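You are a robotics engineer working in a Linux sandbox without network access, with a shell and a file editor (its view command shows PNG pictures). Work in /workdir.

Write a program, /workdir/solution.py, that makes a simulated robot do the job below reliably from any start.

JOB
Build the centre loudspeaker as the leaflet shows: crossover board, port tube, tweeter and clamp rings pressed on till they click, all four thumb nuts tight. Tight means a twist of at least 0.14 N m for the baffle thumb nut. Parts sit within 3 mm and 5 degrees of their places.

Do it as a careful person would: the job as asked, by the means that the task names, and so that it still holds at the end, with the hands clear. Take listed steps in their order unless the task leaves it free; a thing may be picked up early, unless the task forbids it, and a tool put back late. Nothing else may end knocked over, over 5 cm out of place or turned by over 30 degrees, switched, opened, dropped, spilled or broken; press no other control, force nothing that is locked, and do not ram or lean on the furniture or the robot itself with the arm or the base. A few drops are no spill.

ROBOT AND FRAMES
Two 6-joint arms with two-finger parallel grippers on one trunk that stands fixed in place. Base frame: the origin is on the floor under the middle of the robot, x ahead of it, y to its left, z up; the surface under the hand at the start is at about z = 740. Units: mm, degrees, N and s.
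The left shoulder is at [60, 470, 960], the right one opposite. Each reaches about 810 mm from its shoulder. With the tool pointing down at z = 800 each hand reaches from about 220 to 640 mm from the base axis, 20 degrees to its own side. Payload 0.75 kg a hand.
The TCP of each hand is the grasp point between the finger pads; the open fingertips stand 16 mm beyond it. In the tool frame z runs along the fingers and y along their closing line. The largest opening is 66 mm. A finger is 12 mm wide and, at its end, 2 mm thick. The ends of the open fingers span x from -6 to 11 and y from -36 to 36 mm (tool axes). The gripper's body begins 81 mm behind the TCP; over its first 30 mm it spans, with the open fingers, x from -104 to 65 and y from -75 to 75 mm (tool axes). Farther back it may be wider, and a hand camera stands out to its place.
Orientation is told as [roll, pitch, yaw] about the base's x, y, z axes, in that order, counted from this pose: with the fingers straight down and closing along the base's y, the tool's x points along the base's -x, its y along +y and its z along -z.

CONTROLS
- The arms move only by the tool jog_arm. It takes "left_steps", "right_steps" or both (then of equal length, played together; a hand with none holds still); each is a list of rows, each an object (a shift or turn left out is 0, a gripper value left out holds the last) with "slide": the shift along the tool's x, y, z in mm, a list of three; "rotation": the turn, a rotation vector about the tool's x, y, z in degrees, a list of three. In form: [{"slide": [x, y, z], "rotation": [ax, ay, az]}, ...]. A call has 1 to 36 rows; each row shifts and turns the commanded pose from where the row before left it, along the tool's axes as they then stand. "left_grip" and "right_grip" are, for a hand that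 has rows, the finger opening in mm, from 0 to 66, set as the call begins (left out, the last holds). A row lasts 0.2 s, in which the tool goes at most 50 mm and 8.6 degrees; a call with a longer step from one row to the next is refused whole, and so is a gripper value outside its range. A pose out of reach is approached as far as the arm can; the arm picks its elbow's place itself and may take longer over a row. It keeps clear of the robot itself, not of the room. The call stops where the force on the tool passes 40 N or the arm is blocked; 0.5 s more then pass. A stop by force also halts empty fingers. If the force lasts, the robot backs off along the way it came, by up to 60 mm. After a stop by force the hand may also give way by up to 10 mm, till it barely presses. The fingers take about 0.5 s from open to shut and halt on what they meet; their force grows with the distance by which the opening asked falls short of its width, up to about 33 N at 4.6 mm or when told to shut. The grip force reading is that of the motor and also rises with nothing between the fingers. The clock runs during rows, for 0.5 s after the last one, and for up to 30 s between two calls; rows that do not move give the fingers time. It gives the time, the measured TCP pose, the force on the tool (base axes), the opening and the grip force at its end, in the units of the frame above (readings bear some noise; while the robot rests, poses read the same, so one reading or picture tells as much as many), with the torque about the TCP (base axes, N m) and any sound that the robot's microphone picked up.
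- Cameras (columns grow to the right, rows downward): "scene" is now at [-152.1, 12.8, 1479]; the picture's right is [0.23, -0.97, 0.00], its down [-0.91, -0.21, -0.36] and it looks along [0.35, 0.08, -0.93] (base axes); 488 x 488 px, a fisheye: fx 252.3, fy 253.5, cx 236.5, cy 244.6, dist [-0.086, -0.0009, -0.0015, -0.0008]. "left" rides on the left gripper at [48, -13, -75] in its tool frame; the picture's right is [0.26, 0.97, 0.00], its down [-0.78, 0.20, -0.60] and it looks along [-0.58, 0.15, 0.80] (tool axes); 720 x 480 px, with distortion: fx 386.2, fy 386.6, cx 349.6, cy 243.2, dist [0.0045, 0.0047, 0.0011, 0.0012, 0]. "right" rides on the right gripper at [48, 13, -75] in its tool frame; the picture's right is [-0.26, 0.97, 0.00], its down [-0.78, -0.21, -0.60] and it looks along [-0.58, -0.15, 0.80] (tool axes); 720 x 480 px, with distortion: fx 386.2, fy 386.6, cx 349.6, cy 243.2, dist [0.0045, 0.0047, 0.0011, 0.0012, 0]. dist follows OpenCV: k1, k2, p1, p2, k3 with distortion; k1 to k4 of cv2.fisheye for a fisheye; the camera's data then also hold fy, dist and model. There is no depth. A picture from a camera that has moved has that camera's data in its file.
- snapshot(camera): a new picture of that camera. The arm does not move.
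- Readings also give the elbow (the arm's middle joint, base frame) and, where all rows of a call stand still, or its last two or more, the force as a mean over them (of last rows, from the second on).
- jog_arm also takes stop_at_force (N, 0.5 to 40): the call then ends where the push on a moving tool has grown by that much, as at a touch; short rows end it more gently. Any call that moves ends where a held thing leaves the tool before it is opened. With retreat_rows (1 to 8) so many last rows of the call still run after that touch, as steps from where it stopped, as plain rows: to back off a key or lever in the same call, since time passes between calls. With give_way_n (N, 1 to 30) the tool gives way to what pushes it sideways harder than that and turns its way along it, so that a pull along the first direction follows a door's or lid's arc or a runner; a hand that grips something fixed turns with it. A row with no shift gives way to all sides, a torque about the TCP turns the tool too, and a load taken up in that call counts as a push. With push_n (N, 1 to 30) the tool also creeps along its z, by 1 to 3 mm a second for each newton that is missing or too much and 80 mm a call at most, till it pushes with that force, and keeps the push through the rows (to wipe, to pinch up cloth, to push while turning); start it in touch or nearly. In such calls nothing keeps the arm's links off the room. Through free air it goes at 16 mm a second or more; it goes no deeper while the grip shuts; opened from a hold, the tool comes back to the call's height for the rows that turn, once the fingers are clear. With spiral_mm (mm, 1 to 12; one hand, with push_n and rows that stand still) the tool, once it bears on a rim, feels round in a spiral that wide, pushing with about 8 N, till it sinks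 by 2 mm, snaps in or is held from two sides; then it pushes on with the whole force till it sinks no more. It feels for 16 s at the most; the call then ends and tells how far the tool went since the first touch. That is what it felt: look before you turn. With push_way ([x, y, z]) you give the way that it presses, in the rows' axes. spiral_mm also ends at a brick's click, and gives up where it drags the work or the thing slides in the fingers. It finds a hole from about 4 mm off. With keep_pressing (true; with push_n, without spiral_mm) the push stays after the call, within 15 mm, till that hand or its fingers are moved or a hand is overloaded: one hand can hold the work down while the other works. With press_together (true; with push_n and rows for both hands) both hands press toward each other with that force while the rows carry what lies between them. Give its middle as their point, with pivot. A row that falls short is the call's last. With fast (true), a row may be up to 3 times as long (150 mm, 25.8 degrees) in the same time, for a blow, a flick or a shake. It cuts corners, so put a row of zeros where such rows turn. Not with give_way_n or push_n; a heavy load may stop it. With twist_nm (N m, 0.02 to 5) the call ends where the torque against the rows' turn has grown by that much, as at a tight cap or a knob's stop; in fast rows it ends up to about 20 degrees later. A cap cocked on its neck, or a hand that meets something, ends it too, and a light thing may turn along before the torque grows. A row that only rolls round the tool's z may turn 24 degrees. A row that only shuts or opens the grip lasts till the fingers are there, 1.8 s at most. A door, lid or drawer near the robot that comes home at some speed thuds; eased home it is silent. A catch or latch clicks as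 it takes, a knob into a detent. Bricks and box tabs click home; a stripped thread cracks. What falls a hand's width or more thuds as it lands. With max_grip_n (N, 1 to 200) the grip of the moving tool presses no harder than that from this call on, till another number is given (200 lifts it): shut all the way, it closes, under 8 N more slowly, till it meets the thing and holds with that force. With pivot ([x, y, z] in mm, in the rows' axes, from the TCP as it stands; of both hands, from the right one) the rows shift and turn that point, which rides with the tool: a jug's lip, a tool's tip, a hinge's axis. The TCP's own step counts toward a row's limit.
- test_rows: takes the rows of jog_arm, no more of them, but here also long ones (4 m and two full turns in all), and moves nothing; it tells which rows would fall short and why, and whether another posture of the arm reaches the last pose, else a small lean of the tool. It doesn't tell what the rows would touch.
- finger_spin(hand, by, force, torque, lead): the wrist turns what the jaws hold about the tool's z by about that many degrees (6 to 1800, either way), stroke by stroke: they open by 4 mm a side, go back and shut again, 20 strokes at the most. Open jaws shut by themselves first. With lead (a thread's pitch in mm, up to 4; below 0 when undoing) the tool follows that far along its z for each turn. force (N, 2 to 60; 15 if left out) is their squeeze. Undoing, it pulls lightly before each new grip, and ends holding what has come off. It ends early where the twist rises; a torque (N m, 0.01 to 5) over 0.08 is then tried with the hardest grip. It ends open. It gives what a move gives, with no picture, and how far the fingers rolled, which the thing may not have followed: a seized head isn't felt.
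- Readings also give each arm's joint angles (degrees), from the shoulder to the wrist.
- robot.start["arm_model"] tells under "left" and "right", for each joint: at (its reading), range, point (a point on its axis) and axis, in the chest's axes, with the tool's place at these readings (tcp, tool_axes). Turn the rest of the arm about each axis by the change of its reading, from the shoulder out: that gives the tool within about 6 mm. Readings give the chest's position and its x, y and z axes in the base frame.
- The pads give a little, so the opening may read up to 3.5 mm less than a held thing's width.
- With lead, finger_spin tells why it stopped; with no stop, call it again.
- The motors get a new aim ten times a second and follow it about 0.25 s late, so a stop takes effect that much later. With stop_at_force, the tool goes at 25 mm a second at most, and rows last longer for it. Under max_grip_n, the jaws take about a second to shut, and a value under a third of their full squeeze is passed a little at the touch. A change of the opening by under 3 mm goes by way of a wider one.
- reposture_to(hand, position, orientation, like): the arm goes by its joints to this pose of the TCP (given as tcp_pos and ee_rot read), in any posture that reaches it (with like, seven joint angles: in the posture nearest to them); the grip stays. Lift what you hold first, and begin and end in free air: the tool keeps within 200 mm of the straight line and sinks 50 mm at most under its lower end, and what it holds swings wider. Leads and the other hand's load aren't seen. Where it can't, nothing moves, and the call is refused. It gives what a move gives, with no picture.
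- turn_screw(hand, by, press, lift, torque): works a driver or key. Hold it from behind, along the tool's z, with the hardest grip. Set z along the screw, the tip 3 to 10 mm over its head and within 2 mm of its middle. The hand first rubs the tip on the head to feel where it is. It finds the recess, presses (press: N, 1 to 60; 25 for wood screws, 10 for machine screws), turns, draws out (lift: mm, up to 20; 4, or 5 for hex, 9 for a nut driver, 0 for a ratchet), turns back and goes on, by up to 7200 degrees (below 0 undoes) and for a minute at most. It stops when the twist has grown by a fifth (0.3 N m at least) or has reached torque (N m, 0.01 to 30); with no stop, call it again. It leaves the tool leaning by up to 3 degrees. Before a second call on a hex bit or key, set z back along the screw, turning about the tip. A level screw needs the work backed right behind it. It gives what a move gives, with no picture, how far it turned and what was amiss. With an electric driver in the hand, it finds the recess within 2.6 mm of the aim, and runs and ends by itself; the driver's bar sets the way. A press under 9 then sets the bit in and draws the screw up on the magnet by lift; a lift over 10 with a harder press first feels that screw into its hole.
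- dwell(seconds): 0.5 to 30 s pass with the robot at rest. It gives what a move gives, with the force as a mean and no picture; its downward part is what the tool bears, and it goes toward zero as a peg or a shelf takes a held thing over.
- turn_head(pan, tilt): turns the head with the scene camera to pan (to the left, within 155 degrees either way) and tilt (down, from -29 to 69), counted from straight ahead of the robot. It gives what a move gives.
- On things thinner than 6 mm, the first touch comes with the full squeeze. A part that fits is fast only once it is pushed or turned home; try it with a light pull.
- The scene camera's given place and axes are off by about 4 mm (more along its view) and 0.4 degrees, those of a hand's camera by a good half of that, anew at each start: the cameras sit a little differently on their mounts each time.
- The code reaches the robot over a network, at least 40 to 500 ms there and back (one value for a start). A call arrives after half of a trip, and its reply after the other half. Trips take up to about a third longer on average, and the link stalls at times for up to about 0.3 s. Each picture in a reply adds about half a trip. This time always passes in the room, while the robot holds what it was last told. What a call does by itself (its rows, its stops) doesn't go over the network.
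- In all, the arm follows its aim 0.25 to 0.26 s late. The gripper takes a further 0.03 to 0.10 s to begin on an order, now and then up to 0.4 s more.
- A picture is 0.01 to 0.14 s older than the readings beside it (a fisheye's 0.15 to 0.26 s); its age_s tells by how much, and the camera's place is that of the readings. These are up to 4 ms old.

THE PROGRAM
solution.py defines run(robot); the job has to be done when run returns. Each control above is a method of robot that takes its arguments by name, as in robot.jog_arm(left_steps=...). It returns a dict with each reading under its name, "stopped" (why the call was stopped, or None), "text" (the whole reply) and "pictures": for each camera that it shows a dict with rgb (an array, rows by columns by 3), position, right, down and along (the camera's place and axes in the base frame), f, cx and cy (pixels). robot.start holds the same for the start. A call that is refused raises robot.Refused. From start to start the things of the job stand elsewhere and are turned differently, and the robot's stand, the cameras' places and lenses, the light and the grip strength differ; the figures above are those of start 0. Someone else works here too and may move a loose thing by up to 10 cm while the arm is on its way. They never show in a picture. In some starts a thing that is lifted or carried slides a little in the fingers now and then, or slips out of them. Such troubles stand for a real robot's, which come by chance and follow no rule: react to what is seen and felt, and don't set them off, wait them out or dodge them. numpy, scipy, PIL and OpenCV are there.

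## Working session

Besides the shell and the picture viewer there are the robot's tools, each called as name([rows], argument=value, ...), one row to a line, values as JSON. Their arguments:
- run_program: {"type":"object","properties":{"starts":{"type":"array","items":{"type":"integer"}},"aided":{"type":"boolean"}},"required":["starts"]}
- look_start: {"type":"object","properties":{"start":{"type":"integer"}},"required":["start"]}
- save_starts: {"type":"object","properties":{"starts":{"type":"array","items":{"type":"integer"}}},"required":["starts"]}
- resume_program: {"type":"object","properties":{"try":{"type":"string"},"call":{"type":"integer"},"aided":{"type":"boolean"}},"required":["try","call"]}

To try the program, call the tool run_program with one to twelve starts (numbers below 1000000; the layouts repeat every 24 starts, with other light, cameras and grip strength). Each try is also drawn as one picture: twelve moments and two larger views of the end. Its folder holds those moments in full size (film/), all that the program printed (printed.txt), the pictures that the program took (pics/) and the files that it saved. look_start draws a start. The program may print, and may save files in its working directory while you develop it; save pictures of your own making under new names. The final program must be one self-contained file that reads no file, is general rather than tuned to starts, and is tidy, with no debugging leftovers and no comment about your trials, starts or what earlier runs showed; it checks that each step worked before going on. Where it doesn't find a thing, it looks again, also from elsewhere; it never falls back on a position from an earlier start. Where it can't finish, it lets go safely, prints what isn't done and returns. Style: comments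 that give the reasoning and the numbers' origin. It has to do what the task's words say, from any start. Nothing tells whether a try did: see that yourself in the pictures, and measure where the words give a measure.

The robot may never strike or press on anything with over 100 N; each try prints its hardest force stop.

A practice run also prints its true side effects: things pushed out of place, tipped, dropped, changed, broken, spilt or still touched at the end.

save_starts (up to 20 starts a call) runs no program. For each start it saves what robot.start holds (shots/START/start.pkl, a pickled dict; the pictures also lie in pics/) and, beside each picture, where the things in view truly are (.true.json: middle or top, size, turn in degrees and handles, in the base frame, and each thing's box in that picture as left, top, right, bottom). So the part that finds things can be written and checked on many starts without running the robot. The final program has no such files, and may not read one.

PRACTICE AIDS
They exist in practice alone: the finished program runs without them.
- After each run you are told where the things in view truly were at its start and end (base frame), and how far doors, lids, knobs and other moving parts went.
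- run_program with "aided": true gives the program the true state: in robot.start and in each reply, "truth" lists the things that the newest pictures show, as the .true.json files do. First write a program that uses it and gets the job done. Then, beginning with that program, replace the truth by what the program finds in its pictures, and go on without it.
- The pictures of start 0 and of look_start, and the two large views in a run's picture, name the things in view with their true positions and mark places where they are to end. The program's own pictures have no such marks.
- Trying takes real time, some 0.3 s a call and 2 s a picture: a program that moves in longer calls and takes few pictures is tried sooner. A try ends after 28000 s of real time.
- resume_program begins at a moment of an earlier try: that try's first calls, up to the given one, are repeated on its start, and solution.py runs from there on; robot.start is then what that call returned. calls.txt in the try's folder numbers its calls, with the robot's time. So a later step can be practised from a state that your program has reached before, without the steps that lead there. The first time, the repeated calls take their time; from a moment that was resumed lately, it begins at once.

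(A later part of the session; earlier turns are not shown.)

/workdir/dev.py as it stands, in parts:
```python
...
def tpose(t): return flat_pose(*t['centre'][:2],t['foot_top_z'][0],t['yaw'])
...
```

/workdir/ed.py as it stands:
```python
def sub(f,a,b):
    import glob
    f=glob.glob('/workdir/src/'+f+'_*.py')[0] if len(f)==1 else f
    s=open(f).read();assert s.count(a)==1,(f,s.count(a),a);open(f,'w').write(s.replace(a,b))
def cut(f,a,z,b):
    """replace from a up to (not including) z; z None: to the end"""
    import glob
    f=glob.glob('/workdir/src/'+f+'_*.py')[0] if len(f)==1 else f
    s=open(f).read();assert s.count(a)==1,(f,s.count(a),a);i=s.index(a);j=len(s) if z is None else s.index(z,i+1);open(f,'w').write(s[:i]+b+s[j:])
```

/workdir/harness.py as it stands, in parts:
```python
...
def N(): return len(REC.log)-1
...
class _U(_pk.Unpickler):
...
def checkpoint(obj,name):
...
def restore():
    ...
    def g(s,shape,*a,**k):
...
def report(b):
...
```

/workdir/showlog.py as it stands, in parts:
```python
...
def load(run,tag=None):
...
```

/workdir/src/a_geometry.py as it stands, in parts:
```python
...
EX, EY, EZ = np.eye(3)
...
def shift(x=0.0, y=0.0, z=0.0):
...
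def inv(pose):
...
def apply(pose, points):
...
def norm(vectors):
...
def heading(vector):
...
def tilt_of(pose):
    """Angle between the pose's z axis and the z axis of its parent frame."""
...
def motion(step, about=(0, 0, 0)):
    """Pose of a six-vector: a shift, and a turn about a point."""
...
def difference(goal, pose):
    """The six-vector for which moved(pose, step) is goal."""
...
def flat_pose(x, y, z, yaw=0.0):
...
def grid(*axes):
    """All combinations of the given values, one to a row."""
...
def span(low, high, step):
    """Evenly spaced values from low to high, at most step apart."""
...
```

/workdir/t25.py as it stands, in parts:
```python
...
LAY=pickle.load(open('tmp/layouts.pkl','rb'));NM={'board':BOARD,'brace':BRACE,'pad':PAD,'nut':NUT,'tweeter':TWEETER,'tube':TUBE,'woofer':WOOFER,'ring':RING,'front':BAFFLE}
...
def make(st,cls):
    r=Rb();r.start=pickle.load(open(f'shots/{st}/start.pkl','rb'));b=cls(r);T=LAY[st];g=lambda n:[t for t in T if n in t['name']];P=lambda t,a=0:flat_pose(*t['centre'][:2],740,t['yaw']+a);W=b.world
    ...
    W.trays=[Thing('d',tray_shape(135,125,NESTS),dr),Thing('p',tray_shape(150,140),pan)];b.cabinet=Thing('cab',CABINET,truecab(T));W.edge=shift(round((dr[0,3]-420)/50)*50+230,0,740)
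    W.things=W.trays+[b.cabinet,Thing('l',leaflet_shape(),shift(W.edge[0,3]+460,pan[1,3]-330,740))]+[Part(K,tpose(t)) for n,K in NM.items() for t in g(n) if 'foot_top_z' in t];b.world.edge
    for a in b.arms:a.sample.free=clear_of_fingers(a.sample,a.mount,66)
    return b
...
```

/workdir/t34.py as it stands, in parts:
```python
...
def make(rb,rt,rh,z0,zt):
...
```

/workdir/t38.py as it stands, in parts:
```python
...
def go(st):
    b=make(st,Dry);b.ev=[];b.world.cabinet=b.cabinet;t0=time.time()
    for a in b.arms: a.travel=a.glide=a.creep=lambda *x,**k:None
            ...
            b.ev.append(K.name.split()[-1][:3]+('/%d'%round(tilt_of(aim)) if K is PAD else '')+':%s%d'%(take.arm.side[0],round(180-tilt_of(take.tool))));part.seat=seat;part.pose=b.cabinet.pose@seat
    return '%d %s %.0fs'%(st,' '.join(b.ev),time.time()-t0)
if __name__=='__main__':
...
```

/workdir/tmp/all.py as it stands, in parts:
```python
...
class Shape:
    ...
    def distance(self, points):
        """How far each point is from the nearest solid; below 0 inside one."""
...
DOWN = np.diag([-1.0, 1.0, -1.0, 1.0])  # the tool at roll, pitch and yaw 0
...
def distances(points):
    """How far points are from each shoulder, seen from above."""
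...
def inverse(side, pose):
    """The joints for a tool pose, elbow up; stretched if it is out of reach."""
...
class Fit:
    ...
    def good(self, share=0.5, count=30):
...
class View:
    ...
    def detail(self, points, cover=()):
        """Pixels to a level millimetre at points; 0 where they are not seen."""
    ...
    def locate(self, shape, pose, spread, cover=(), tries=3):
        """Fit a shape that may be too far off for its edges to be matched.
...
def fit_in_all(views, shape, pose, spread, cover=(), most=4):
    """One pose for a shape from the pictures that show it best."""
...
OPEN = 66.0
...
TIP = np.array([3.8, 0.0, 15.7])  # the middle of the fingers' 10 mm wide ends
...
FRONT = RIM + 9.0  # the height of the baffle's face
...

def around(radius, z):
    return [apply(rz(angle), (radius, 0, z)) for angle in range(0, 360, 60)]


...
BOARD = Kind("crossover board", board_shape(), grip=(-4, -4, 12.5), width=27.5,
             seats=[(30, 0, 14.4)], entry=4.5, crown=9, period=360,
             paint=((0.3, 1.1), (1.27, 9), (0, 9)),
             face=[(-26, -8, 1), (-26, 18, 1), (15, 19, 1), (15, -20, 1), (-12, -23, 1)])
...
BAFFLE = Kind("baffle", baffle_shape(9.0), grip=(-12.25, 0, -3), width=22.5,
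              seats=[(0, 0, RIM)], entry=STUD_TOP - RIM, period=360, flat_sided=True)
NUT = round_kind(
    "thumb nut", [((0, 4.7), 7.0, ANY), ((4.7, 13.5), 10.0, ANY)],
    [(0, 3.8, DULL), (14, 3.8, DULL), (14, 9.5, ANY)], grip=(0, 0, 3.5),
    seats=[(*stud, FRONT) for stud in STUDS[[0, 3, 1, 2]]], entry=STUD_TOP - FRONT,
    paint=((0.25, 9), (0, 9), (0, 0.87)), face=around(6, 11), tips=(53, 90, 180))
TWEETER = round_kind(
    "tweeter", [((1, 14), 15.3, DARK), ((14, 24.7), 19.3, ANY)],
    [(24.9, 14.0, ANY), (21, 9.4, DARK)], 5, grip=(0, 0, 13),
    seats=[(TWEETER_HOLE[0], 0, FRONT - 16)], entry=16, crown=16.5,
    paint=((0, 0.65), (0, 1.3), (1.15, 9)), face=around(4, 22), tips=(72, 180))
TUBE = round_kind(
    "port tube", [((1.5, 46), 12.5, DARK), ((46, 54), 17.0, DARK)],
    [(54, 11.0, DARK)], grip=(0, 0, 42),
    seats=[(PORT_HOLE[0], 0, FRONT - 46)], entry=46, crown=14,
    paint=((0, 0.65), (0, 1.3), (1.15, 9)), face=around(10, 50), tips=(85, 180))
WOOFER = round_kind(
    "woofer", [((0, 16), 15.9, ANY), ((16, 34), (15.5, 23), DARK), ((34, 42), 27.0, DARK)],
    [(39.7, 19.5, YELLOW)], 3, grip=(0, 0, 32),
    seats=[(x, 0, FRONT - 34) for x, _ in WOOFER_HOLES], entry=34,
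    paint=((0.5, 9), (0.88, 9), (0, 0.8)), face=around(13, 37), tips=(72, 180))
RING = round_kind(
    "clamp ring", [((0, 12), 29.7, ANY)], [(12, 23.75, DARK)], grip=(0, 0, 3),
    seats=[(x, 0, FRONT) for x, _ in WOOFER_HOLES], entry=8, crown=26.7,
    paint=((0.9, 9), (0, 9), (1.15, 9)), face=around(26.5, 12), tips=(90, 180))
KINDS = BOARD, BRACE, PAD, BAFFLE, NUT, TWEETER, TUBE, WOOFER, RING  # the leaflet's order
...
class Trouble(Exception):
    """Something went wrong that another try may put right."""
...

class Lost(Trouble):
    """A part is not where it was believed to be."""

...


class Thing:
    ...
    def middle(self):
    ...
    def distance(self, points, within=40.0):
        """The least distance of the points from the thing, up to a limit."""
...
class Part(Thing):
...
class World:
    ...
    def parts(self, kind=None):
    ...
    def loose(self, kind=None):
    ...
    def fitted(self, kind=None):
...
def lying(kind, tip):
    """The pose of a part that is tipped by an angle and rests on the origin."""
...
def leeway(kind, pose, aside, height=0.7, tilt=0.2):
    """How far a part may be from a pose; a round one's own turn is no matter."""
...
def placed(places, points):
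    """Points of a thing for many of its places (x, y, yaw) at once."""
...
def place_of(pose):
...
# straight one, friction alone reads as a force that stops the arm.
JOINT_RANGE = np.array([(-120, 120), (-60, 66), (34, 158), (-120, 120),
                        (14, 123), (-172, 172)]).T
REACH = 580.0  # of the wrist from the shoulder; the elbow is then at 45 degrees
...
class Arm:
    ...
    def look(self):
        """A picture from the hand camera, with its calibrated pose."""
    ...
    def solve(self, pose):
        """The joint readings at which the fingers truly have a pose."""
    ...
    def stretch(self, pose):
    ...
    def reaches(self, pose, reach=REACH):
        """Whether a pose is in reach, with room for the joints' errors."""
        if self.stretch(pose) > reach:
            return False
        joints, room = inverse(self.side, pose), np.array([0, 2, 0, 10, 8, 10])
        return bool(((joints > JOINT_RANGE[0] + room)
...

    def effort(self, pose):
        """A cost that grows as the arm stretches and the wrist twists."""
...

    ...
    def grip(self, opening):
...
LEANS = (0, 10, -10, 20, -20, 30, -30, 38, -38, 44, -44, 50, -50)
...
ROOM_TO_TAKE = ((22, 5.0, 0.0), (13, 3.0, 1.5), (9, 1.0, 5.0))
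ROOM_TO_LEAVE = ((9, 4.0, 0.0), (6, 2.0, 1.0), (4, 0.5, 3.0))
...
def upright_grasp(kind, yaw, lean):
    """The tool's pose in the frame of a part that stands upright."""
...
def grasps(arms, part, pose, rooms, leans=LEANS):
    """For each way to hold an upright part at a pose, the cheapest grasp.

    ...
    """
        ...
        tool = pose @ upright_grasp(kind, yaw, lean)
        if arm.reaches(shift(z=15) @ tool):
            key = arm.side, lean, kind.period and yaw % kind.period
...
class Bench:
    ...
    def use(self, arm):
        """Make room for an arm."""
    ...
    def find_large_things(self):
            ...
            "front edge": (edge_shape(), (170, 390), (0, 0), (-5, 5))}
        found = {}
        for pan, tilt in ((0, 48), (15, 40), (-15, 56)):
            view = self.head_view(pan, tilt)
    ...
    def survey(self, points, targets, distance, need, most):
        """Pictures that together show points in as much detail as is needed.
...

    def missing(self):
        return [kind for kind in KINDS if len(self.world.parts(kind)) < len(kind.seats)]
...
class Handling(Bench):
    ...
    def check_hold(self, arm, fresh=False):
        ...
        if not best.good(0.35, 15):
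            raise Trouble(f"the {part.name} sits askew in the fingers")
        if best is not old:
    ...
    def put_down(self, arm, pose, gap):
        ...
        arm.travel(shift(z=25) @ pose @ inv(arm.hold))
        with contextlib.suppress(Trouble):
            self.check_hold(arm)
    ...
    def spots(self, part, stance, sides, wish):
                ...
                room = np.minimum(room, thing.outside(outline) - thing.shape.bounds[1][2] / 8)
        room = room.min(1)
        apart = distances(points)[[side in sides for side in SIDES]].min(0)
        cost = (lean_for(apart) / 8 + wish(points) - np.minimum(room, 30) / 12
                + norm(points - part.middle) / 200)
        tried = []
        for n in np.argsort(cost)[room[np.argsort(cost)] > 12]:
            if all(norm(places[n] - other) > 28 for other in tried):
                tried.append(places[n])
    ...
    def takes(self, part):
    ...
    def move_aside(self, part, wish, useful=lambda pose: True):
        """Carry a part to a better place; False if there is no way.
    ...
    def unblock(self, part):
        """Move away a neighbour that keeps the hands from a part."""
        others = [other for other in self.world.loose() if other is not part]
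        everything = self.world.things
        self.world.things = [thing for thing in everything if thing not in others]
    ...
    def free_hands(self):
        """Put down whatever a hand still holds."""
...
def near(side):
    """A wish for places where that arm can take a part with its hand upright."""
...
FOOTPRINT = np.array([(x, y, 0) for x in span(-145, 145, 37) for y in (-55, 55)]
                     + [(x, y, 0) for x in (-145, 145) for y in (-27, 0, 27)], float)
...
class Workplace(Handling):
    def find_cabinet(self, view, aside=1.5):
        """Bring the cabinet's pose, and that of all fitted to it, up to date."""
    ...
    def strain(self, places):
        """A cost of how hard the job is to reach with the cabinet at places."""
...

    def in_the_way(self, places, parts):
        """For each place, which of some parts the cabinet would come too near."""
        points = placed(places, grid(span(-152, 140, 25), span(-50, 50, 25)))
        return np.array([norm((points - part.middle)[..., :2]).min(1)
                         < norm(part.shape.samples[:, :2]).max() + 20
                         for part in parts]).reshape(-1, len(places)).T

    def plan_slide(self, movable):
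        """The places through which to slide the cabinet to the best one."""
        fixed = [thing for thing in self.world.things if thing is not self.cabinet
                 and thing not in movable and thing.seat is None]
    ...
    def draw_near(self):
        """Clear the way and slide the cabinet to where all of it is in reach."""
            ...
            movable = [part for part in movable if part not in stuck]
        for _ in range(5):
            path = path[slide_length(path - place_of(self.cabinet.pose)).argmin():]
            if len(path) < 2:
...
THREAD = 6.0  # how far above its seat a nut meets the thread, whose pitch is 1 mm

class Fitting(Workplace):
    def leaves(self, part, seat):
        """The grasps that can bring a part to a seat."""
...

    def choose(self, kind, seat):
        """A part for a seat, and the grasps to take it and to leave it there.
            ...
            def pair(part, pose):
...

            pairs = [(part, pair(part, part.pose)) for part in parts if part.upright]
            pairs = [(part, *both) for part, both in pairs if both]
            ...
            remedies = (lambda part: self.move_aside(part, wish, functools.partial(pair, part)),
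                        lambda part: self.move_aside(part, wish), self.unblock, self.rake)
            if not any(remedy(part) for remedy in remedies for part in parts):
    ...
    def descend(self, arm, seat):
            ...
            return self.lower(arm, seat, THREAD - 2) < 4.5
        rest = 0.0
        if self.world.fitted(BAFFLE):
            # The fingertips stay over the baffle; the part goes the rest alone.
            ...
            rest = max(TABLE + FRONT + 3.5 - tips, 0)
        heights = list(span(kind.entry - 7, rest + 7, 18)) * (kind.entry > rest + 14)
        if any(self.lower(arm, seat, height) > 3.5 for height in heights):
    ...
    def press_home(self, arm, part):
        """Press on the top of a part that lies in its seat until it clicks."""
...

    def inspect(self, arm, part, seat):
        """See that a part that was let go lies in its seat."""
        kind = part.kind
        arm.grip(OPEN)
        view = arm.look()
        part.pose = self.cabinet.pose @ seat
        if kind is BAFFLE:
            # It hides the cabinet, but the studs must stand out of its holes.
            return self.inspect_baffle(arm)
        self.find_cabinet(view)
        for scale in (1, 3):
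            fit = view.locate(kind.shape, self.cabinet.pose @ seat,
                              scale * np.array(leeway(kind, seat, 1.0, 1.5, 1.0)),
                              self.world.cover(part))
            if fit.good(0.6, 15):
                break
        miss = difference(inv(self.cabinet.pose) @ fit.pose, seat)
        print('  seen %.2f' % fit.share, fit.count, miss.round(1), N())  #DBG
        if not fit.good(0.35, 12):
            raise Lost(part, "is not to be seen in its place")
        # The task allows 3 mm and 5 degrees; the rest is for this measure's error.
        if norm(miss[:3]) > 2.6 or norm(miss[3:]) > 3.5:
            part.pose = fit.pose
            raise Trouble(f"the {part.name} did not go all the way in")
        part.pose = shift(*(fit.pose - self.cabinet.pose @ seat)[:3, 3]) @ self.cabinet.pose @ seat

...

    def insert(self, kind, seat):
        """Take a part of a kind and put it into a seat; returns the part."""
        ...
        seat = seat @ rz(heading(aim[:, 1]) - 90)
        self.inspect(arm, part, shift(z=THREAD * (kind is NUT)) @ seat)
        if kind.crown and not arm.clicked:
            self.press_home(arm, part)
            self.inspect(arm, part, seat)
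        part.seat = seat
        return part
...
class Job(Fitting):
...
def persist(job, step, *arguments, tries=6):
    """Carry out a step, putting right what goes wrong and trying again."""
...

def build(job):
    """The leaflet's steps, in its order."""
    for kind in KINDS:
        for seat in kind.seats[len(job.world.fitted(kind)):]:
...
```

```bash
cd /workdir && python3 - <<'E'
from ed import *
sub('f','def around(radius, z):','def around(radius, z, step=60):')
sub('f','range(0, 360, 60)]','range(0, 360, step)]')
sub('t25.py','Part(K,tpose(t))',"Part(K,tpose(t)@lying(K,min((0,*K.tips),key=lambda a:abs(a-t['tilt']))))")
E
OMP_NUM_THREADS=1 timeout 560 python3 t38.py
```

```text
0 [pad l0] [pad l0] [woofer l10] slide s15 !!!no hand gets the crossover board to its place [[661.0, 81.0]] bra:l0 pad/10:l0 pad/10:l0 baf:l0 [nut r10] [nut r0] [nut r0] [nut r0] [nut r0] [nut r0] [nut r0] [nut r0] !!!no hand gets the thumb nut to its place [[372.0, -370.0], [427.0, -294.0], [698.0, -331.0], [410.0, -90.0]] nut:r0 [nut r0] [nut r0] [nut r0] [nut r0] [nut r0] [nut r0] [nut r0] [nut r0] !!!no hand gets the thumb nut to its place [[427.0, -294.0], [698.0, -331.0], [410.0, -90.0]] nut:r0 !!!no hand reaches the place of the tweeter [[742.0, -244.0]] !!!no hand reaches the place of the port tube [[489.0, -138.0]] !!!no hand reaches the place of the woofer [[425.0, -230.0], [600.0, 358.0]] !!!no hand reaches the place of the woofer [[425.0, -230.0], [600.0, 358.0]] [ring r44] rin:l30 rin:r10 157s
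1 [pad l0] [ring l10] [nut r0] slide s0 boa:l0 bra:l0 pad/10:l0 pad/10:l0 baf:l0 nut:l30 nut:r0 [nut r38] nut:l10 nut:r30 !!!no hand reaches the place of the tweeter [[312.0, -309.0]] !!!no hand reaches the place of the port tube [[432.0, -287.0]] !!!no hand reaches the place of the woofer [[644.0, -233.0], [621.0, -63.0]] !!!no hand reaches the place of the woofer [[644.0, -233.0], [621.0, -63.0]] rin:l10 rin:r0 11s
2 [pad l0] [ring l0] slide s0 [board l30] boa:l0 bra:l0 pad/10:l0 pad/10:l0 baf:l0 [nut r20] nut:l30 nut:r0 [nut r50] nut:l0 nut:r0 !!!no hand reaches the place of the tweeter [[442.0, -314.0]] !!!no hand reaches the place of the port tube [[313.0, -190.0]] !!!no hand reaches the place of the woofer [[703.0, -340.0], [682.0, -237.0]] !!!no hand reaches the place of the woofer [[703.0, -340.0], [682.0, -237.0]] rin:l0 rin:r0 21s
3 [pad l0] [nut r0] [nut r0] slide s0 [board l30] boa:l0 bra:l0 pad/10:l0 pad/10:l0 baf:l0 [nut r30] nut:l30 nut:r0 [nut r30] nut:l30 nut:r0 !!!no hand reaches the place of the tweeter [[328.0, -464.0]] !!!no hand reaches the place of the port tube [[451.0, -506.0]] !!!no hand reaches the place of the woofer [[739.0, -408.0], [464.0, -322.0]] !!!no hand reaches the place of the woofer [[739.0, -408.0], [464.0, -322.0]] rin:r20 rin:r20 19s
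4 [pad l0] [tweeter l10] [nut l0] slide s0 boa:l10 bra:l0 pad/10:l0 pad/10:l0 baf:l0 nut:l0 nut:r20 nut:l30 nut:r30 !!!no hand reaches the place of the tweeter [[330.0, -10.0]] !!!no hand reaches the place of the port tube [[381.0, -242.0]] !!!no hand reaches the place of the woofer [[631.0, 66.0], [538.0, -221.0]] !!!no hand reaches the place of the woofer [[631.0, 66.0], [538.0, -221.0]] rin:l20 !!!no hand gets the clamp ring to its place [[621.0, -25.0]] 9s
5 [pad l0] [tube r10] [nut r20] slide s0 boa:l0 bra:l0 pad/10:l0 pad/10:l0 baf:l0 nut:r0 [nut r44] nut:l10 nut:r10 [nut r38] nut:l10 !!!no hand reaches the place of the tweeter [[575.0, -281.0]] !!!no hand reaches the place of the port tube [[390.0, -161.0]] !!!no hand reaches the place of the woofer [[310.0, -233.0], [627.0, -123.0]] !!!no hand reaches the place of the woofer [[310.0, -233.0], [627.0, -123.0]] rin:r0 [ring r30] rin:l20 13s
6 [pad l0] [woofer l10] [nut r20] slide s0 [board l30] boa:l0 bra:l0 pad/10:l0 pad/10:l0 baf:l0 nut:r0 [nut r50] nut:l10 nut:r0 !!!no hand gets the thumb nut to its place [[613.0, -11.0]] !!!no hand reaches the place of the tweeter [[390.0, -423.0]] !!!no hand reaches the place of the port tube [[438.0, -248.0]] !!!no hand reaches the place of the woofer [[610.0, 221.0], [309.0, -332.0]] !!!no hand reaches the place of the woofer [[610.0, 221.0], [309.0, -332.0]] rin:r0 [ring r44] rin:l30 14s
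7 [pad l10] [ring l10] [nut l0] [nut l0] slide s0 boa:l0 bra:l0 pad/10:l0 pad/10:l20 baf:l0 nut:l0 nut:l0 nut:l10 nut:r10 !!!no hand reaches the place of the tweeter [[479.0, -180.0]] !!!no hand reaches the place of the port tube [[619.0, 101.0]] !!!no hand reaches the place of the woofer [[701.0, -167.0], [606.0, -315.0]] !!!no hand reaches the place of the woofer [[701.0, -167.0], [606.0, -315.0]] rin:l10 rin:r30 10s
8 [woofer l0] [nut r0] slide s0 boa:l0 bra:l0 pad/10:l0 RAKE pad/10:l0 baf:l0 [nut r38] nut:l0 nut:r0 [nut r0 90>53] [nut l30 52>0] nut:l0 [nut r10 180>180] [nut r10 180>180] [nut r10 180>180] [nut r0 180>180] [nut l44 180>90] [nut r50 90>0] nut:r0 !!!no hand reaches the place of the tweeter [[336.0, -262.0]] !!!no hand reaches the place of the port tube [[410.0, -208.0]] !!!no hand reaches the place of the woofer [[400.0, 306.0], [612.0, -223.0]] !!!no hand reaches the place of the woofer [[400.0, 306.0], [612.0, -223.0]] rin:r20 rin:r20 31s
9 [board r20] [nut r0] [nut r0] slide s0 boa:r0 bra:l0 pad/10:l0 pad/10:l20 baf:l0 nut:r30 nut:r0 [nut r38] nut:l30 [nut r38] nut:r0 !!!no hand reaches the place of the tweeter [[662.0, -270.0]] !!!no hand reaches the place of the port tube [[469.0, -458.0]] !!!no hand reaches the place of the woofer [[494.0, -200.0], [746.0, -342.0]] !!!no hand reaches the place of the woofer [[494.0, -200.0], [746.0, -342.0]] rin:r10 rin:r0 14s
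10 [board l0] [ring r10] [nut r0] slide s0 boa:l0 bra:l0 pad/10:l0 [pad l30] pad/10:r10 baf:l0 [nut r50] nut:l10 nut:r0 [nut r44] nut:l10 nut:r10 !!!no hand reaches the place of the tweeter [[306.0, -147.0]] !!!no hand reaches the place of the port tube [[398.0, -438.0]] !!!no hand reaches the place of the woofer [[477.0, -201.0], [317.0, -403.0]] !!!no hand reaches the place of the woofer [[477.0, -201.0], [317.0, -403.0]] rin:r20 rin:r30 15s
11 slide s1 boa:l0 bra:l0 pad/10:l0 pad/10:l0 baf:l0 nut:l0 [nut r38] nut:l0 [nut r0] nut:l0 [nut r0] nut:l0 !!!no hand reaches the place of the tweeter [[341.0, -165.0]] !!!no hand reaches the place of the port tube [[562.0, -375.0]] !!!no hand reaches the place of the woofer [[502.0, -152.0], [638.0, -216.0]] !!!no hand reaches the place of the woofer [[502.0, -152.0], [638.0, -216.0]] rin:l30 [ring r0] rin:l0 10s
12 [pad l0] [woofer l0] slide s0 boa:l0 bra:l0 pad/10:l0 RAKE pad/10:l0 baf:l0 nut:r20 nut:r10 nut:l20 [nut r10 90>53] [nut r30 52>0] nut:r0 !!!no hand reaches the place of the tweeter [[419.0, -289.0]] !!!no hand reaches the place of the port tube [[343.0, -260.0]] !!!no hand reaches the place of the woofer [[300.0, 333.0], [362.0, -374.0]] !!!no hand reaches the place of the woofer [[300.0, 333.0], [362.0, -374.0]] rin:r0 rin:r30 12s
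13 [pad l0] [pad l0] [woofer l10] [tweeter l10] slide s1 boa:l0 bra:l0 pad/10:l0 [pad l30] pad/10:l0 baf:l0 [nut r38] nut:l10 nut:r0 !!!no hand gets the thumb nut to its place [[455.0, -335.0]] !!!no hand reaches the place of the tweeter [[570.0, 345.0]] !!!no hand reaches the place of the port tube [[665.0, -212.0]] !!!no hand reaches the place of the woofer [[450.0, 434.0], [312.0, -223.0]] !!!no hand reaches the place of the woofer [[450.0, 434.0], [312.0, -223.0]] [ring r30] rin:l10 rin:r20 15s
14 [board r10] [ring r10] [nut r0] slide s0 boa:r0 bra:l0 pad/10:l0 pad/10:l10 baf:l0 nut:r20 nut:r0 nut:r30 !!!no hand gets the thumb nut to its place [[570.0, -384.0]] !!!no hand reaches the place of the tweeter [[403.0, -500.0]] !!!no hand reaches the place of the port tube [[615.0, -493.0]] !!!no hand reaches the place of the woofer [[443.0, -329.0], [417.0, -240.0]] !!!no hand reaches the place of the woofer [[443.0, -329.0], [417.0, -240.0]] rin:r0 rin:r0 14s
15 [board l0] [ring r0] [nut l0] slide s0 boa:l0 bra:l0 pad/10:l0 pad/10:l0 baf:l0 nut:l0 nut:r30 !!!no hand reaches the place of the tweeter [[330.0, -243.0]] !!!no hand reaches the place of the port tube [[307.0, -427.0]] !!!no hand reaches the place of the woofer [[404.0, -147.0], [460.0, -260.0]] !!!no hand reaches the place of the woofer [[404.0, -147.0], [460.0, -260.0]] rin:r20 rin:r0 10s
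16 [pad l0] [pad l0] [nut l0] [nut r0] [nut r0] slide s0 boa:l0 bra:l0 pad/10:l0 pad/10:l0 baf:l0 nut:l0 nut:r0 [nut r30] nut:l30 nut:r0 !!!no hand reaches the place of the tweeter [[600.0, -433.0]] !!!no hand reaches the place of the port tube [[360.0, -310.0]] !!!no hand reaches the place of the woofer [[512.0, -156.0], [714.0, -211.0]] !!!no hand reaches the place of the woofer [[512.0, -156.0], [714.0, -211.0]] rin:r20 rin:r0 14s
17 slide s1 boa:l0 bra:l0 pad/10:l0 pad/10:l10 baf:l0 nut:r0 [nut l38] nut:l0 nut:r0 [nut r38] nut:l10 !!!no hand reaches the place of the tweeter [[386.0, -354.0]] !!!no hand reaches the place of the port tube [[288.0, -160.0]] !!!no hand reaches the place of the woofer [[691.0, -240.0], [496.0, -372.0]] !!!no hand reaches the place of the woofer [[691.0, -240.0], [496.0, -372.0]] rin:r20 rin:l30 9s
18 [pad l0] slide s2 [board l38] boa:l0 bra:l0 pad/10:l0 pad/10:l10 baf:l0 [nut r0] [nut r0] [nut r0] [nut r0] [nut r0] [nut r0] [nut r0] [nut r0] !!!no hand gets the thumb nut to its place [[469.0, -474.0], [380.0, -141.0], [617.0, -401.0]] nut:r0 [nut r0] [nut r0] [nut r0] [nut r0] [nut r0] [nut r0] [nut r0] [nut r0] !!!no hand gets the thumb nut to its place [[380.0, -141.0], [617.0, -401.0]] !!!no hand reaches the place of the tweeter [[678.0, -330.0]] !!!no hand reaches the place of the port tube [[691.0, -474.0]] !!!no hand reaches the place of the woofer [[605.0, -212.0], [362.0, -376.0]] !!!no hand reaches the place of the woofer [[605.0, -212.0], [362.0, -376.0]] rin:r30 rin:r0 109s
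19 [board l0] [ring l0] [nut l0] slide s0 boa:l0 bra:l0 pad/10:l0 pad/10:l0 baf:l0 nut:l0 nut:r20 [nut r10] nut:l0 nut:r10 !!!no hand reaches the place of the tweeter [[646.0, -73.0]] !!!no hand reaches the place of the port tube [[690.0, -281.0]] !!!no hand reaches the place of the woofer [[359.0, -49.0], [625.0, 92.0]] !!!no hand reaches the place of the woofer [[359.0, -49.0], [625.0, 92.0]] rin:l0 [ring r44] rin:l0 12s
20 [pad l0] [woofer r0] slide s0 boa:l10 bra:l0 pad/10:l0 pad/10:l0 baf:l0 nut:r20 nut:r10 [nut l38] nut:l0 !!!no hand reaches the place of the tweeter [[635.0, -429.0]] !!!no hand reaches the place of the port tube [[373.0, -318.0]] !!!no hand reaches the place of the woofer [[420.0, -193.0], [330.0, -211.0]] !!!no hand reaches the place of the woofer [[420.0, -193.0], [330.0, -211.0]] rin:r0 rin:r20 9s
21 [pad l0] [ring r10] [nut l0] [nut l0] slide s0 boa:l0 bra:l0 pad/10:l0 pad/10:l0 baf:l0 nut:l0 nut:l0 [nut r0] nut:l0 nut:r10 !!!no hand reaches the place of the tweeter [[368.0, -187.0]] !!!no hand reaches the place of the port tube [[623.0, -165.0]] !!!no hand reaches the place of the woofer [[313.0, -64.0], [483.0, -73.0]] !!!no hand reaches the place of the woofer [[313.0, -64.0], [483.0, -73.0]] rin:l20 rin:r30 13s
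22 [pad l0] [woofer r0] [nut r0] slide s1 [board l50] boa:l0 bra:l0 pad/10:l0 pad/10:l0 baf:l0 nut:l0 nut:r0 [nut r0] nut:l0 nut:r0 !!!no hand reaches the place of the tweeter [[303.0, -345.0]] !!!no hand reaches the place of the port tube [[438.0, -311.0]] !!!no hand reaches the place of the woofer [[610.0, -100.0], [340.0, -220.0]] !!!no hand reaches the place of the woofer [[610.0, -100.0], [340.0, -220.0]] rin:r30 rin:r0 12s
23 [pad l0] [ring r0] [nut r10] slide s0 boa:l0 bra:l0 pad/10:l0 [pad l20] [pad r30] pad/10:r0 baf:l0 nut:r20 nut:r0 !!!no hand reaches the place of the tweeter [[463.0, -471.0]] !!!no hand reaches the place of the port tube [[375.0, -269.0]] !!!no hand reaches the place of the woofer [[555.0, -212.0], [452.0, -339.0]] !!!no hand reaches the place of the woofer [[555.0, -212.0], [452.0, -339.0]] rin:r10 [ring r38] rin:r0 12s
```

```bash
cd /workdir && python3 - <<'E'
from ed import *
cut('n','        found = {}\n        for slant','    def choose','''        spared = drop(part.kind)
        for slant in slants:
            pose = self.cabinet.pose @ seat @ motion(
                np.r_[-2 * np.sign(slant), 0, abs(slant) / 3 + spared, 0, slant, 0], 3.3 * EZ)
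            found = grasps(self.arms, part, pose, ROOM_TO_LEAVE, LEANS[:7])
            if found:
                break
        return {key: grasp._replace(tool=shift(z=-spared) @ grasp.tool)
                for key, grasp in found.items()}

''')
sub('n','''class Fitting(''','''def drop(kind):
    """How far a part goes into the baffle by itself, the fingertips staying over it."""
    tips = kind.seats[0][2, 3] + kind.grip[2]
    return FRONT + 3 - tips if kind in (TWEETER, TUBE, WOOFER) else 0.0


class Fitting(''')
cut('n','        rest = 0.0\n','        heights =','        rest = drop(kind)\n')
cut('m','    def in_the_way','    def plan_slide','''    def in_the_way(self, places, parts):
        """For each place, which of some parts the cabinet would come too near."""
        places = np.vstack([place_of(self.cabinet.pose), places])
        points = placed(places, grid(span(-152, 140, 25), span(-50, 50, 25)))
        room = np.array([norm((points - part.middle)[..., :2]).min(1)
                         - norm(part.shape.samples[:, :2]).max()
                         for part in parts]).reshape(-1, len(places)).T
        return room[1:] < np.minimum(room[0] - 2, 20)

''')
sub('l','''        room = room.min(1)
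''','''        room = room.min(1)
        if self.world.fitted(BAFFLE) and part.kind in (NUT, TUBE):
            # Small parts can change hands on the baffle, between its openings.
            ledges = apply(self.cabinet.pose, grid((-80, -12, 40), (-37, 37), [FRONT]))
            points, places = np.vstack([points, ledges]), np.vstack([places, ledges * (1, 1, 0)])
            room = np.r_[room, np.full(len(ledges), 13)]
''')
sub('n','''                        lambda part: self.move_aside(part, wish), self.unblock, self.rake)''','''                        lambda part: not within_reach(part, part.pose) and self.move_aside(
                            part, wish, functools.partial(within_reach, part)),
                        self.unblock, lambda part: self.move_aside(part, wish), self.rake)''')
sub('n','''            pairs = [(part, pair(part''','''            def within_reach(part, pose):
                return grasps({leave.arm for leave in leaves.values()}, part, pose, ROOM_TO_TAKE)

            pairs = [(part, pair(part''')
sub('l','''        others = [other for other in self.world.loose() if other is not part]
''','''        if self.takes(part):
            return False
        others = [other for other in self.world.loose() if other is not part]
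''')
E
cat > t39.py <<'E'
from t38 import *
for st,K,xy in ((4,RING,(621,-25)),(6,NUT,(613,-11)),(0,BOARD,(661,81)),(13,NUT,(455,-335)),(14,NUT,(570,-384))):
    b=make(st,Dry);b.ev=[];b.world.cabinet=b.cabinet;b.draw_near();p=min(b.world.parts(K),key=lambda p:norm(p.middle[:2]-xy))
    print(st,b.ev,place_of(b.cabinet.pose).round(),'strain',b.strain(place_of(b.cabinet.pose)[None]),p.middle.round(),distances(p.middle).round(),tilt_of(p.pose),len(b.takes(p)))
    if p.upright:
      seen={}
      for arm,yaw,lean in itertools.product(b.arms,range(0,360,15),LEANS):
        t=p.pose@upright_grasp(K,yaw,lean)
        if arm.stretch(shift(z=15)@t)<REACH:
            P=arm.points(t,min(K.width+9,66),1.0);seen.setdefault((arm.side,lean),[]).append((int(arm.reaches(shift(z=15)@t)),inverse(arm.side,t)[3:].round().tolist(),round(P[:,2].min()-740),[th.name for th in b.world.things if th is not p and th.distance(P)<0]))
      for k,v in seen.items(): print('  ',k,v[:4])
    else: print([(round(180-tilt_of(g.tool)),round(tilt_of(inv(p.pose)@g.tool@DOWN))) for g in b.takes(p)],[t for t in LAY[st] if 'nut' in t['name'] and t['tilt']>0])
E
OMP_NUM_THREADS=1 python3 t39.py | sed 's/\.0//g' | cut -c1-260
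```

```text
4 ['[pad l0]', '[tweeter l10]', '[nut l0]', 'slide'] [346. 196. -88.] strain [0.15] [621. -25. 746.] [748. 716.] 0 0
   ('right', 44) [(0, [-31, 27, -138], 2, []), (0, [-1, 20, -179], 2, []), (0, [30, 26, 139], 2, [])]
   ('right', 50) [(0, [-52, 19, -116], -9, ['d']), (0, [-3, 8, -177], -9, ['d']), (0, [52, 18, 117], -9, ['d'])]
   ('right', -44) [(0, [-29, 28, 40], 2, []), (0, [-1, 22, 1], 2, []), (0, [28, 28, -38], 2, [])]
   ('right', -50) [(0, [-49, 20, 60], 1, []), (0, [-2, 10, 3], 1, ['d']), (0, [48, 19, -58], 1, ['d'])]
6 ['[pad l0]', '[woofer l10]', '[nut r20]', 'slide'] [342.  75.  91.] strain [0.23] [613. -11. 747.] [733. 719.] 1.2074182697257333e-06 0
   ('left', -50) [(0, [11, 15, -13], 2, []), (0, [-35, 21, 43], 2, [])]
   ('left', 50) [(0, [13, 13, 165], -9, []), (0, [-38, 19, -133], -9, [])]
   ('right', -50) [(0, [-51, 30, 67], 2, []), (0, [-36, 15, 43], 2, []), (0, [29, 13, -34], 2, []), (0, [50, 27, -65], 2, [])]
   ('right', -44) [(0, [-18, 25, 25], 2, []), (0, [14, 24, -18], 2, [])]
   ('right', 50) [(0, [-53, 29, -110], -9, []), (0, [-41, 13, -133], -9, ['d']), (0, [33, 11, 142], -9, ['d']), (0, [53, 26, 111], -9, ['d'])]
   ('right', 44) [(0, [-20, 23, -154], 2, []), (0, [15, 22, 160], 2, [])]
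0 ['[pad l0]', '[pad l0]', '[woofer l10]', 'slide'] [392.  92. -90.] strain [14.54] [661.  81. 751.] [716. 815.] 1.2074182697257333e-06 0
   ('left', 44) [(0, [23, 26, 149], 11, []), (0, [-9, 22, -168], 11, [])]
   ('left', 50) [(0, [42, 16, 130], 0, []), (0, [-20, 11, -157], 0, []), (0, [-50, 24, -116], 0, [])]
   ('left', -50) [(0, [38, 18, -46], 11, []), (0, [-17, 13, 20], 11, []), (0, [-47, 25, 60], 11, [])]
   ('left', -44) [(0, [-8, 24, 11], 11, [])]
13 ['[pad l0]', '[pad l0]', '[woofer l10]', '[tweeter l10]', 'slide'] [352.  97. -93.] strain [11] [ 455. -335.  746.] [897. 417.] 90 0Traceback (most recent call last):
  File "/workdir/t39.py", line 12, in <module>
    else: print([(round(180-tilt_of(g.tool)),round(tilt_of(inv(p.pose)@g.tool@DOWN))) for g in b.takes(p)],[t for t in LAY[st] if 'nut' in t['name'] and t['tilt']>0])
                                                                                                                       ^^^
NameError: name 'LAY' is not defined
```

```bash
cd /workdir && python3 - <<'E'
import pickle
s=pickle.load(open('shots/0/start.pkl','rb'));m=s['arm_model']['left']
J=m['joints'] if 'joints' in m else m
print([(j['at'],j['range']) for j in J] if isinstance(J,list) else J)
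E
cat > t39.py <<'E'
from t38 import *
from t25 import LAY
for st,K,xy in ((4,RING,(621,-25)),(13,NUT,(455,-335)),(14,NUT,(570,-384))):
    b=make(st,Dry);b.ev=[];b.world.cabinet=b.cabinet;p=min(b.world.parts(K),key=lambda p:norm(p.middle[:2]-xy))
    if p.upright:
      for arm,yaw,lean in itertools.product(b.arms,range(0,360,15),LEANS):
        t=p.pose@upright_grasp(K,yaw,lean)
        if arm.stretch(shift(z=15)@t)<REACH and lean<0: print(lean,inverse(arm.side,t).round(),arm.stretch(t).round())
    else: print(st,[(round(180-tilt_of(g.tool)),round(tilt_of(inv(p.pose)@g.tool@DOWN))) for g in b.takes(p)],[t for t in LAY[st] if 'nut' in t['name'] and t['tilt']>0],[(t.name,round(t.distance(p.middle[None]))) for t in b.world.things if t.distance(p.middle[None])<40])
E
OMP_NUM_THREADS=1 python3 t39.py | cut -c1-600
```

```text
{'at': [44.43, 22.87, 0.0, 74.88, 0.04, 83.06, 44.35], 'range': [[-175.0, 175.0], [-104.0, 70.0], [0.0, 0.0], [2.0, 178.0], [-175.0, 175.0], [-105.0, 126.0], [-175.0, 175.0]], 'point': [[60.0, 470.0, -48.0], [60.0, 470.0, 0.0], [60.0, 470.0, 0.0], [182.4, 350.0, 253.3], [324.0, 211.2, 226.3], [394.7, 141.8, 212.8], [393.6, 142.8, 108.1]], 'axis': [[0.0, 0.0, -1.0], [0.7001, 0.7141, 0.0], [0.0, 0.0, 0.0], [0.7001, 0.7141, 0.0], [-0.7075, 0.6937, 0.1349], [0.7, 0.7141, -0.0007], [0.0106, -0.0094, 0.9999]], 'slides': [False, False, False, False, False, False, False], 'tcp': [392.7, 143.7, 13.1], 'tool_axes': [[-1.0, 0.0005, 0.0098], [0.0006, 1.0, 0.0094], [-0.0098, 0.0094, -0.9999]]}
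-44 [ 42.  68.  44. -29.  28.  40.] 581.0
-50 [ 43.  66.  52. -49.  20.  60.] 568.0
-44 [39. 66. 48. -1. 22.  1.] 574.0
-50 [39. 64. 56. -2. 10.  3.] 560.0
-44 [ 35.  68.  45.  28.  28. -38.] 580.0
-50 [ 34.  66.  53.  48.  19. -58.] 567.0
13 [] [{'name': 'baffle thumb nut', 'centre': [455.0, -335.0, 750.0], 'size': [20.0, 20.0, 14.0], 'yaw': 19.0, 'tilt': 90, 'foot_top_z': [736.0, 764.0]}] [('d', 20), ('thumb nut', -2)]
14 [] [{'name': 'baffle thumb nut', 'centre': [570.0, -384.0, 750.0], 'size': [20.0, 20.0, 14.0], 'yaw': -86.0, 'tilt': 54, 'foot_top_z': [736.0, 764.0]}] [('d', 15), ('thumb nut', -2)]
```

```bash
cd /workdir && python3 - <<'E'
from ed import *
sub('i','(-60, 66)','(-60, 69.5)')
cut('i','        joints, room = inverse','    def effort','''        def spare(joints):
            return np.minimum(joints - JOINT_RANGE[0], JOINT_RANGE[1] - joints)

        # Only near a limit is it worth reckoning with this arm's own errors.
        rough = (spare(inverse(self.side, pose)) / (3, 3, 3, 12, 8, 12)).min()
        return rough > 1 or rough > -0.5 and bool(
            (spare(self.solve(pose)) > (1, 1, 1, 5, 2, 5)).all())

''')
sub('i','''        """Whether a pose is in reach, with room for the joints' errors."""
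''','''        """Whether a pose is in reach, with some room for corrections."""
''')
sub('i','''            return False
        def spare''','''            return False

        def spare''')
import glob
for f in ('j','l'):
    f=glob.glob('src/'+f+'_*')[0];s=open(f).read();open(f,'w').write(s.replace('reaches(shift(z=15) @ tool)','reaches(tool)'))
sub('t25.py',"tpose(t)@lying(","tpose(t)@shift(z=4*(20<t['tilt']<160))@lying(")
E
cat > t39.py <<'E'
from t38 import *
for st,K,xy in ((13,NUT,(455,-335)),(14,NUT,(570,-384))):
    b=make(st,Dry);b.ev=[];b.world.cabinet=b.cabinet;p=min(b.world.parts(K),key=lambda p:norm(p.middle[:2]-xy));arm=b.arms[1]
    print(b.world.trays[0].pose[:3,3],len(b.takes(p)))
    for yaw in (-90,90):
        t=flat_pose(*p.middle,heading(p.pose[:,1])+yaw)@DOWN@shift(*3*EZ-TIP);P=arm.points(t,29,1.);print(arm.reaches(t),P[:,2].min(),[(th.name,th.middle.round(),th.distance(P)) for th in b.world.things if th.distance(P)<3])
E
OMP_NUM_THREADS=1 python3 t39.py | cut -c1-600
```

```text
[ 470. -190.  740.] 4
True 747.0 [('d', array([ 470., -190.,  746.]), np.float64(1.240091927033373))]
False 747.0 [('d', array([ 470., -190.,  746.]), np.float64(1.3371216706684823))]
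[ 420. -340.  740.] 10
True 746.6526999766074 [('d', array([ 420., -340.,  746.]), np.float64(-1.3473000233925632))]
True 746.6526999766074 [('d', array([ 420., -340.,  746.]), np.float64(-1.3473000233925632))]
```

```bash
cd /workdir && python3 - <<'E'
from ed import *
sub('t38.py',"    return '%d %s %.0fs'%(st,' '.join(b.ev),","    return '%d %s %.0fs'%(st,' '.join(e for e in b.ev[b.ev.index('slide')+1 if 'slide' in b.ev else 0:] if ':' not in e),")
E
OMP_NUM_THREADS=1 timeout 560 python3 t38.py
```

```text
0 s15 [board l50] [nut r20] [nut r10] [tweeter r44] [tube r10] [ring r38] [ring l50] 21s
1 s0 [nut r10] [tube r0] [woofer r38] 11s
2 s0 [board l30] [nut r0] [nut r0] [tube l38] 18s
3 s0 [board l20] [nut r0] [nut r0] [tube r0] 13s
4 s0 [tube r0] [woofer l38] [ring r44] 11s
5 s0 [nut r0] [nut r20] [woofer r38] [ring r38] 12s
6 s0 [board l30] [nut r0] [nut r44] 12s
7 s0 [tweeter r0] [woofer r38] 11s
8 s0 RAKE [nut r0] [nut r38 90>0] [nut r10 180>180] [nut r10 180>180] [nut l44 180>90] [nut r50 90>0] [tube r0] 19s
9 s0 [nut r0] [woofer r38] 11s
10 s0 [pad l30] [nut r0] [nut r0] [tube r0] 14s
11 s1 [nut r38] [nut r0] [nut r0] [tweeter r0] [tube r0] [woofer r10] [woofer r20] [ring r0] 13s
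12 s0 RAKE [nut r44 90>0] 10s
13 s1 [pad l30] [nut r30] [nut r30 90>12] [tube r30] [ring r30] 14s
14 s0 [nut r20 52>0] 12s
15 s0 10s
16 s0 [nut r0] [tube r0] [woofer r38] 14s
17 s1 [nut l38] [nut r20] [tweeter r38] [woofer r30] 11s
18 s2 [board l38] [nut r0] [nut r10] [tube r20] 11s
19 s0 [nut r10] [tweeter r50] [tube r30] 13s
20 s0 8s
21 s0 [nut r0] [tweeter l50] [tube r38] 15s
22 s1 [board l50] [nut r0] [tube r0] 12s
23 s0 [pad l20] [pad r30] [ring r38] 11s
```

```bash
cd /workdir && python3 - <<'E'
from ed import *
cut('n','    def inspect(self','    def insert(','''    def inspect(self, arm, part, seat):
        """See that a part that was let go lies in its seat, and note it as fitted."""
        kind = part.kind
        arm.grip(OPEN)
        view = arm.look()
        part.seat, part.pose = seat, self.cabinet.pose @ seat
        self.find_cabinet(view)
        part.seat = None
        for scale in (1, 3):
            fit = view.locate(kind.shape, part.pose,
                              scale * np.array(leeway(kind, seat, 1.0, 1.5, 1.0)),
                              self.world.cover(part, *self.world.things * (kind is BAFFLE)))
            if fit.good(0.6, 15):
                break
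        miss = difference(inv(self.cabinet.pose) @ fit.pose, seat)
        print('  seen %.2f' % fit.share, fit.count, miss.round(1), N())  #DBG
        if not fit.good(0.35, 12):
            raise Lost(part, "is not to be seen in its place")
        # The task allows 3 mm and 5 degrees; the rest is for this measure's error.
        if norm(miss[:3]) > 2.7 or norm(miss[3:]) > 3.5:
            part.pose = fit.pose
            raise Trouble(f"the {part.name} did not go all the way in")
        part.seat = seat

''')
sub('n','''        self.inspect(arm, part, shift(z=THREAD * (kind is NUT)) @ seat)
        if kind.crown and not arm.clicked:
            self.press_home(arm, part)
            self.inspect(arm, part, seat)
''','''        self.inspect(arm, part, shift(z=THREAD if kind is NUT else 0.7 * bool(kind.crown)) @ seat)
        if kind.crown and not arm.clicked:
            part.seat = None
            self.press_home(arm, part)
            self.inspect(arm, part, seat)
''')
sub('l','raise Trouble(f"the {part.name} sits askew','raise Askew(f"the {part.name} sits askew')
sub('l','suppress(Trouble)','suppress(Askew)')
sub('h','''class Lost(''','''class Askew(Trouble):
    """A part is in the fingers, but not as it should be."""


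class Lost(''')
sub('k','''    def missing(self):''','''    def recheck(self, parts):
        """See that some loose parts still lie where they were last seen."""
        middles = np.array([part.middle for part in parts])
        views = self.survey(middles + 12 * EZ, middles, 290, 2.0, 5) if parts else []
        for part in parts:
            cover = self.world.cover(part)
            if any(view.detail(part.middle[None], cover)[0] > 0.7 for view in views):
                fit = fit_in_all(views, part.kind.shape, part.pose,
                                 leeway(part.kind, part.pose, 2), cover)
                print('  recheck', part.name, '%.2f' % fit.share, fit.count)  #DBG
                if not fit.good(0.45, 10):
                    raise Lost(part, "has been moved")

    def missing(self):''')
sub('k','middles + 12 * EZ, middles, 290','tops, middles, 290')
sub('k','''        views = self.survey(tops''','''        tops = np.array([part.middle + EZ * (part.kind.top / 2 + 6) for part in parts])
        views = self.survey(tops''')
sub('m','''        for _ in range(5):
            path = path[slide''','''        # Someone may have put a part up to 100 mm nearer to the way meanwhile.
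        way = placed(path, FOOTPRINT)
        self.recheck([part for part in movable
                      if norm((way - part.middle)[..., :2]).min() < 100 + part.kind.size / 2])
        for _ in range(5):
            path = path[slide''')
sub('o','''def build(job):
    """The leaflet's steps, in its order."""
''','''def prepare(job):
    """Get to know the bench, and set the cabinet within reach."""
    for step in (job.find_large_things, job.calibrate, job.find_parts, job.draw_near):
        persist(job, step)
        checkpoint(job, step.__name__);step == job.find_parts and report(job)  #DBG


def build(job):
    """The leaflet's steps, in its order."""
''')
E
cat > src/z_run.py <<'E'
def run(robot):
    job = Job(robot)
    try:
        prepare(job)
        build(job)
        print("The loudspeaker is built.")
    except (Stuck, robot.Refused) as error:
        left = [kind.name for kind in KINDS if len(job.world.fitted(kind)) < len(kind.seats)]
        print(f"Stopped: {error}. Not done: {', '.join(left)}.")
    with contextlib.suppress(Trouble, robot.Refused):
        job.free_hands()
    with contextlib.suppress(Trouble, robot.Refused):
        job.use(None)
E
cat > expF.py <<'E'
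def body(robot):
    job=restore()
    if not job: job=Job(robot);prepare(job)
    elif not job.world.fitted() and job.strain(place_of(job.cabinet.pose)[None])[0]>20: persist(job,job.draw_near)
    build(job);print('DONE');job.use(None)
E
python3 build.py expF.py
```

```text
(no output)
```

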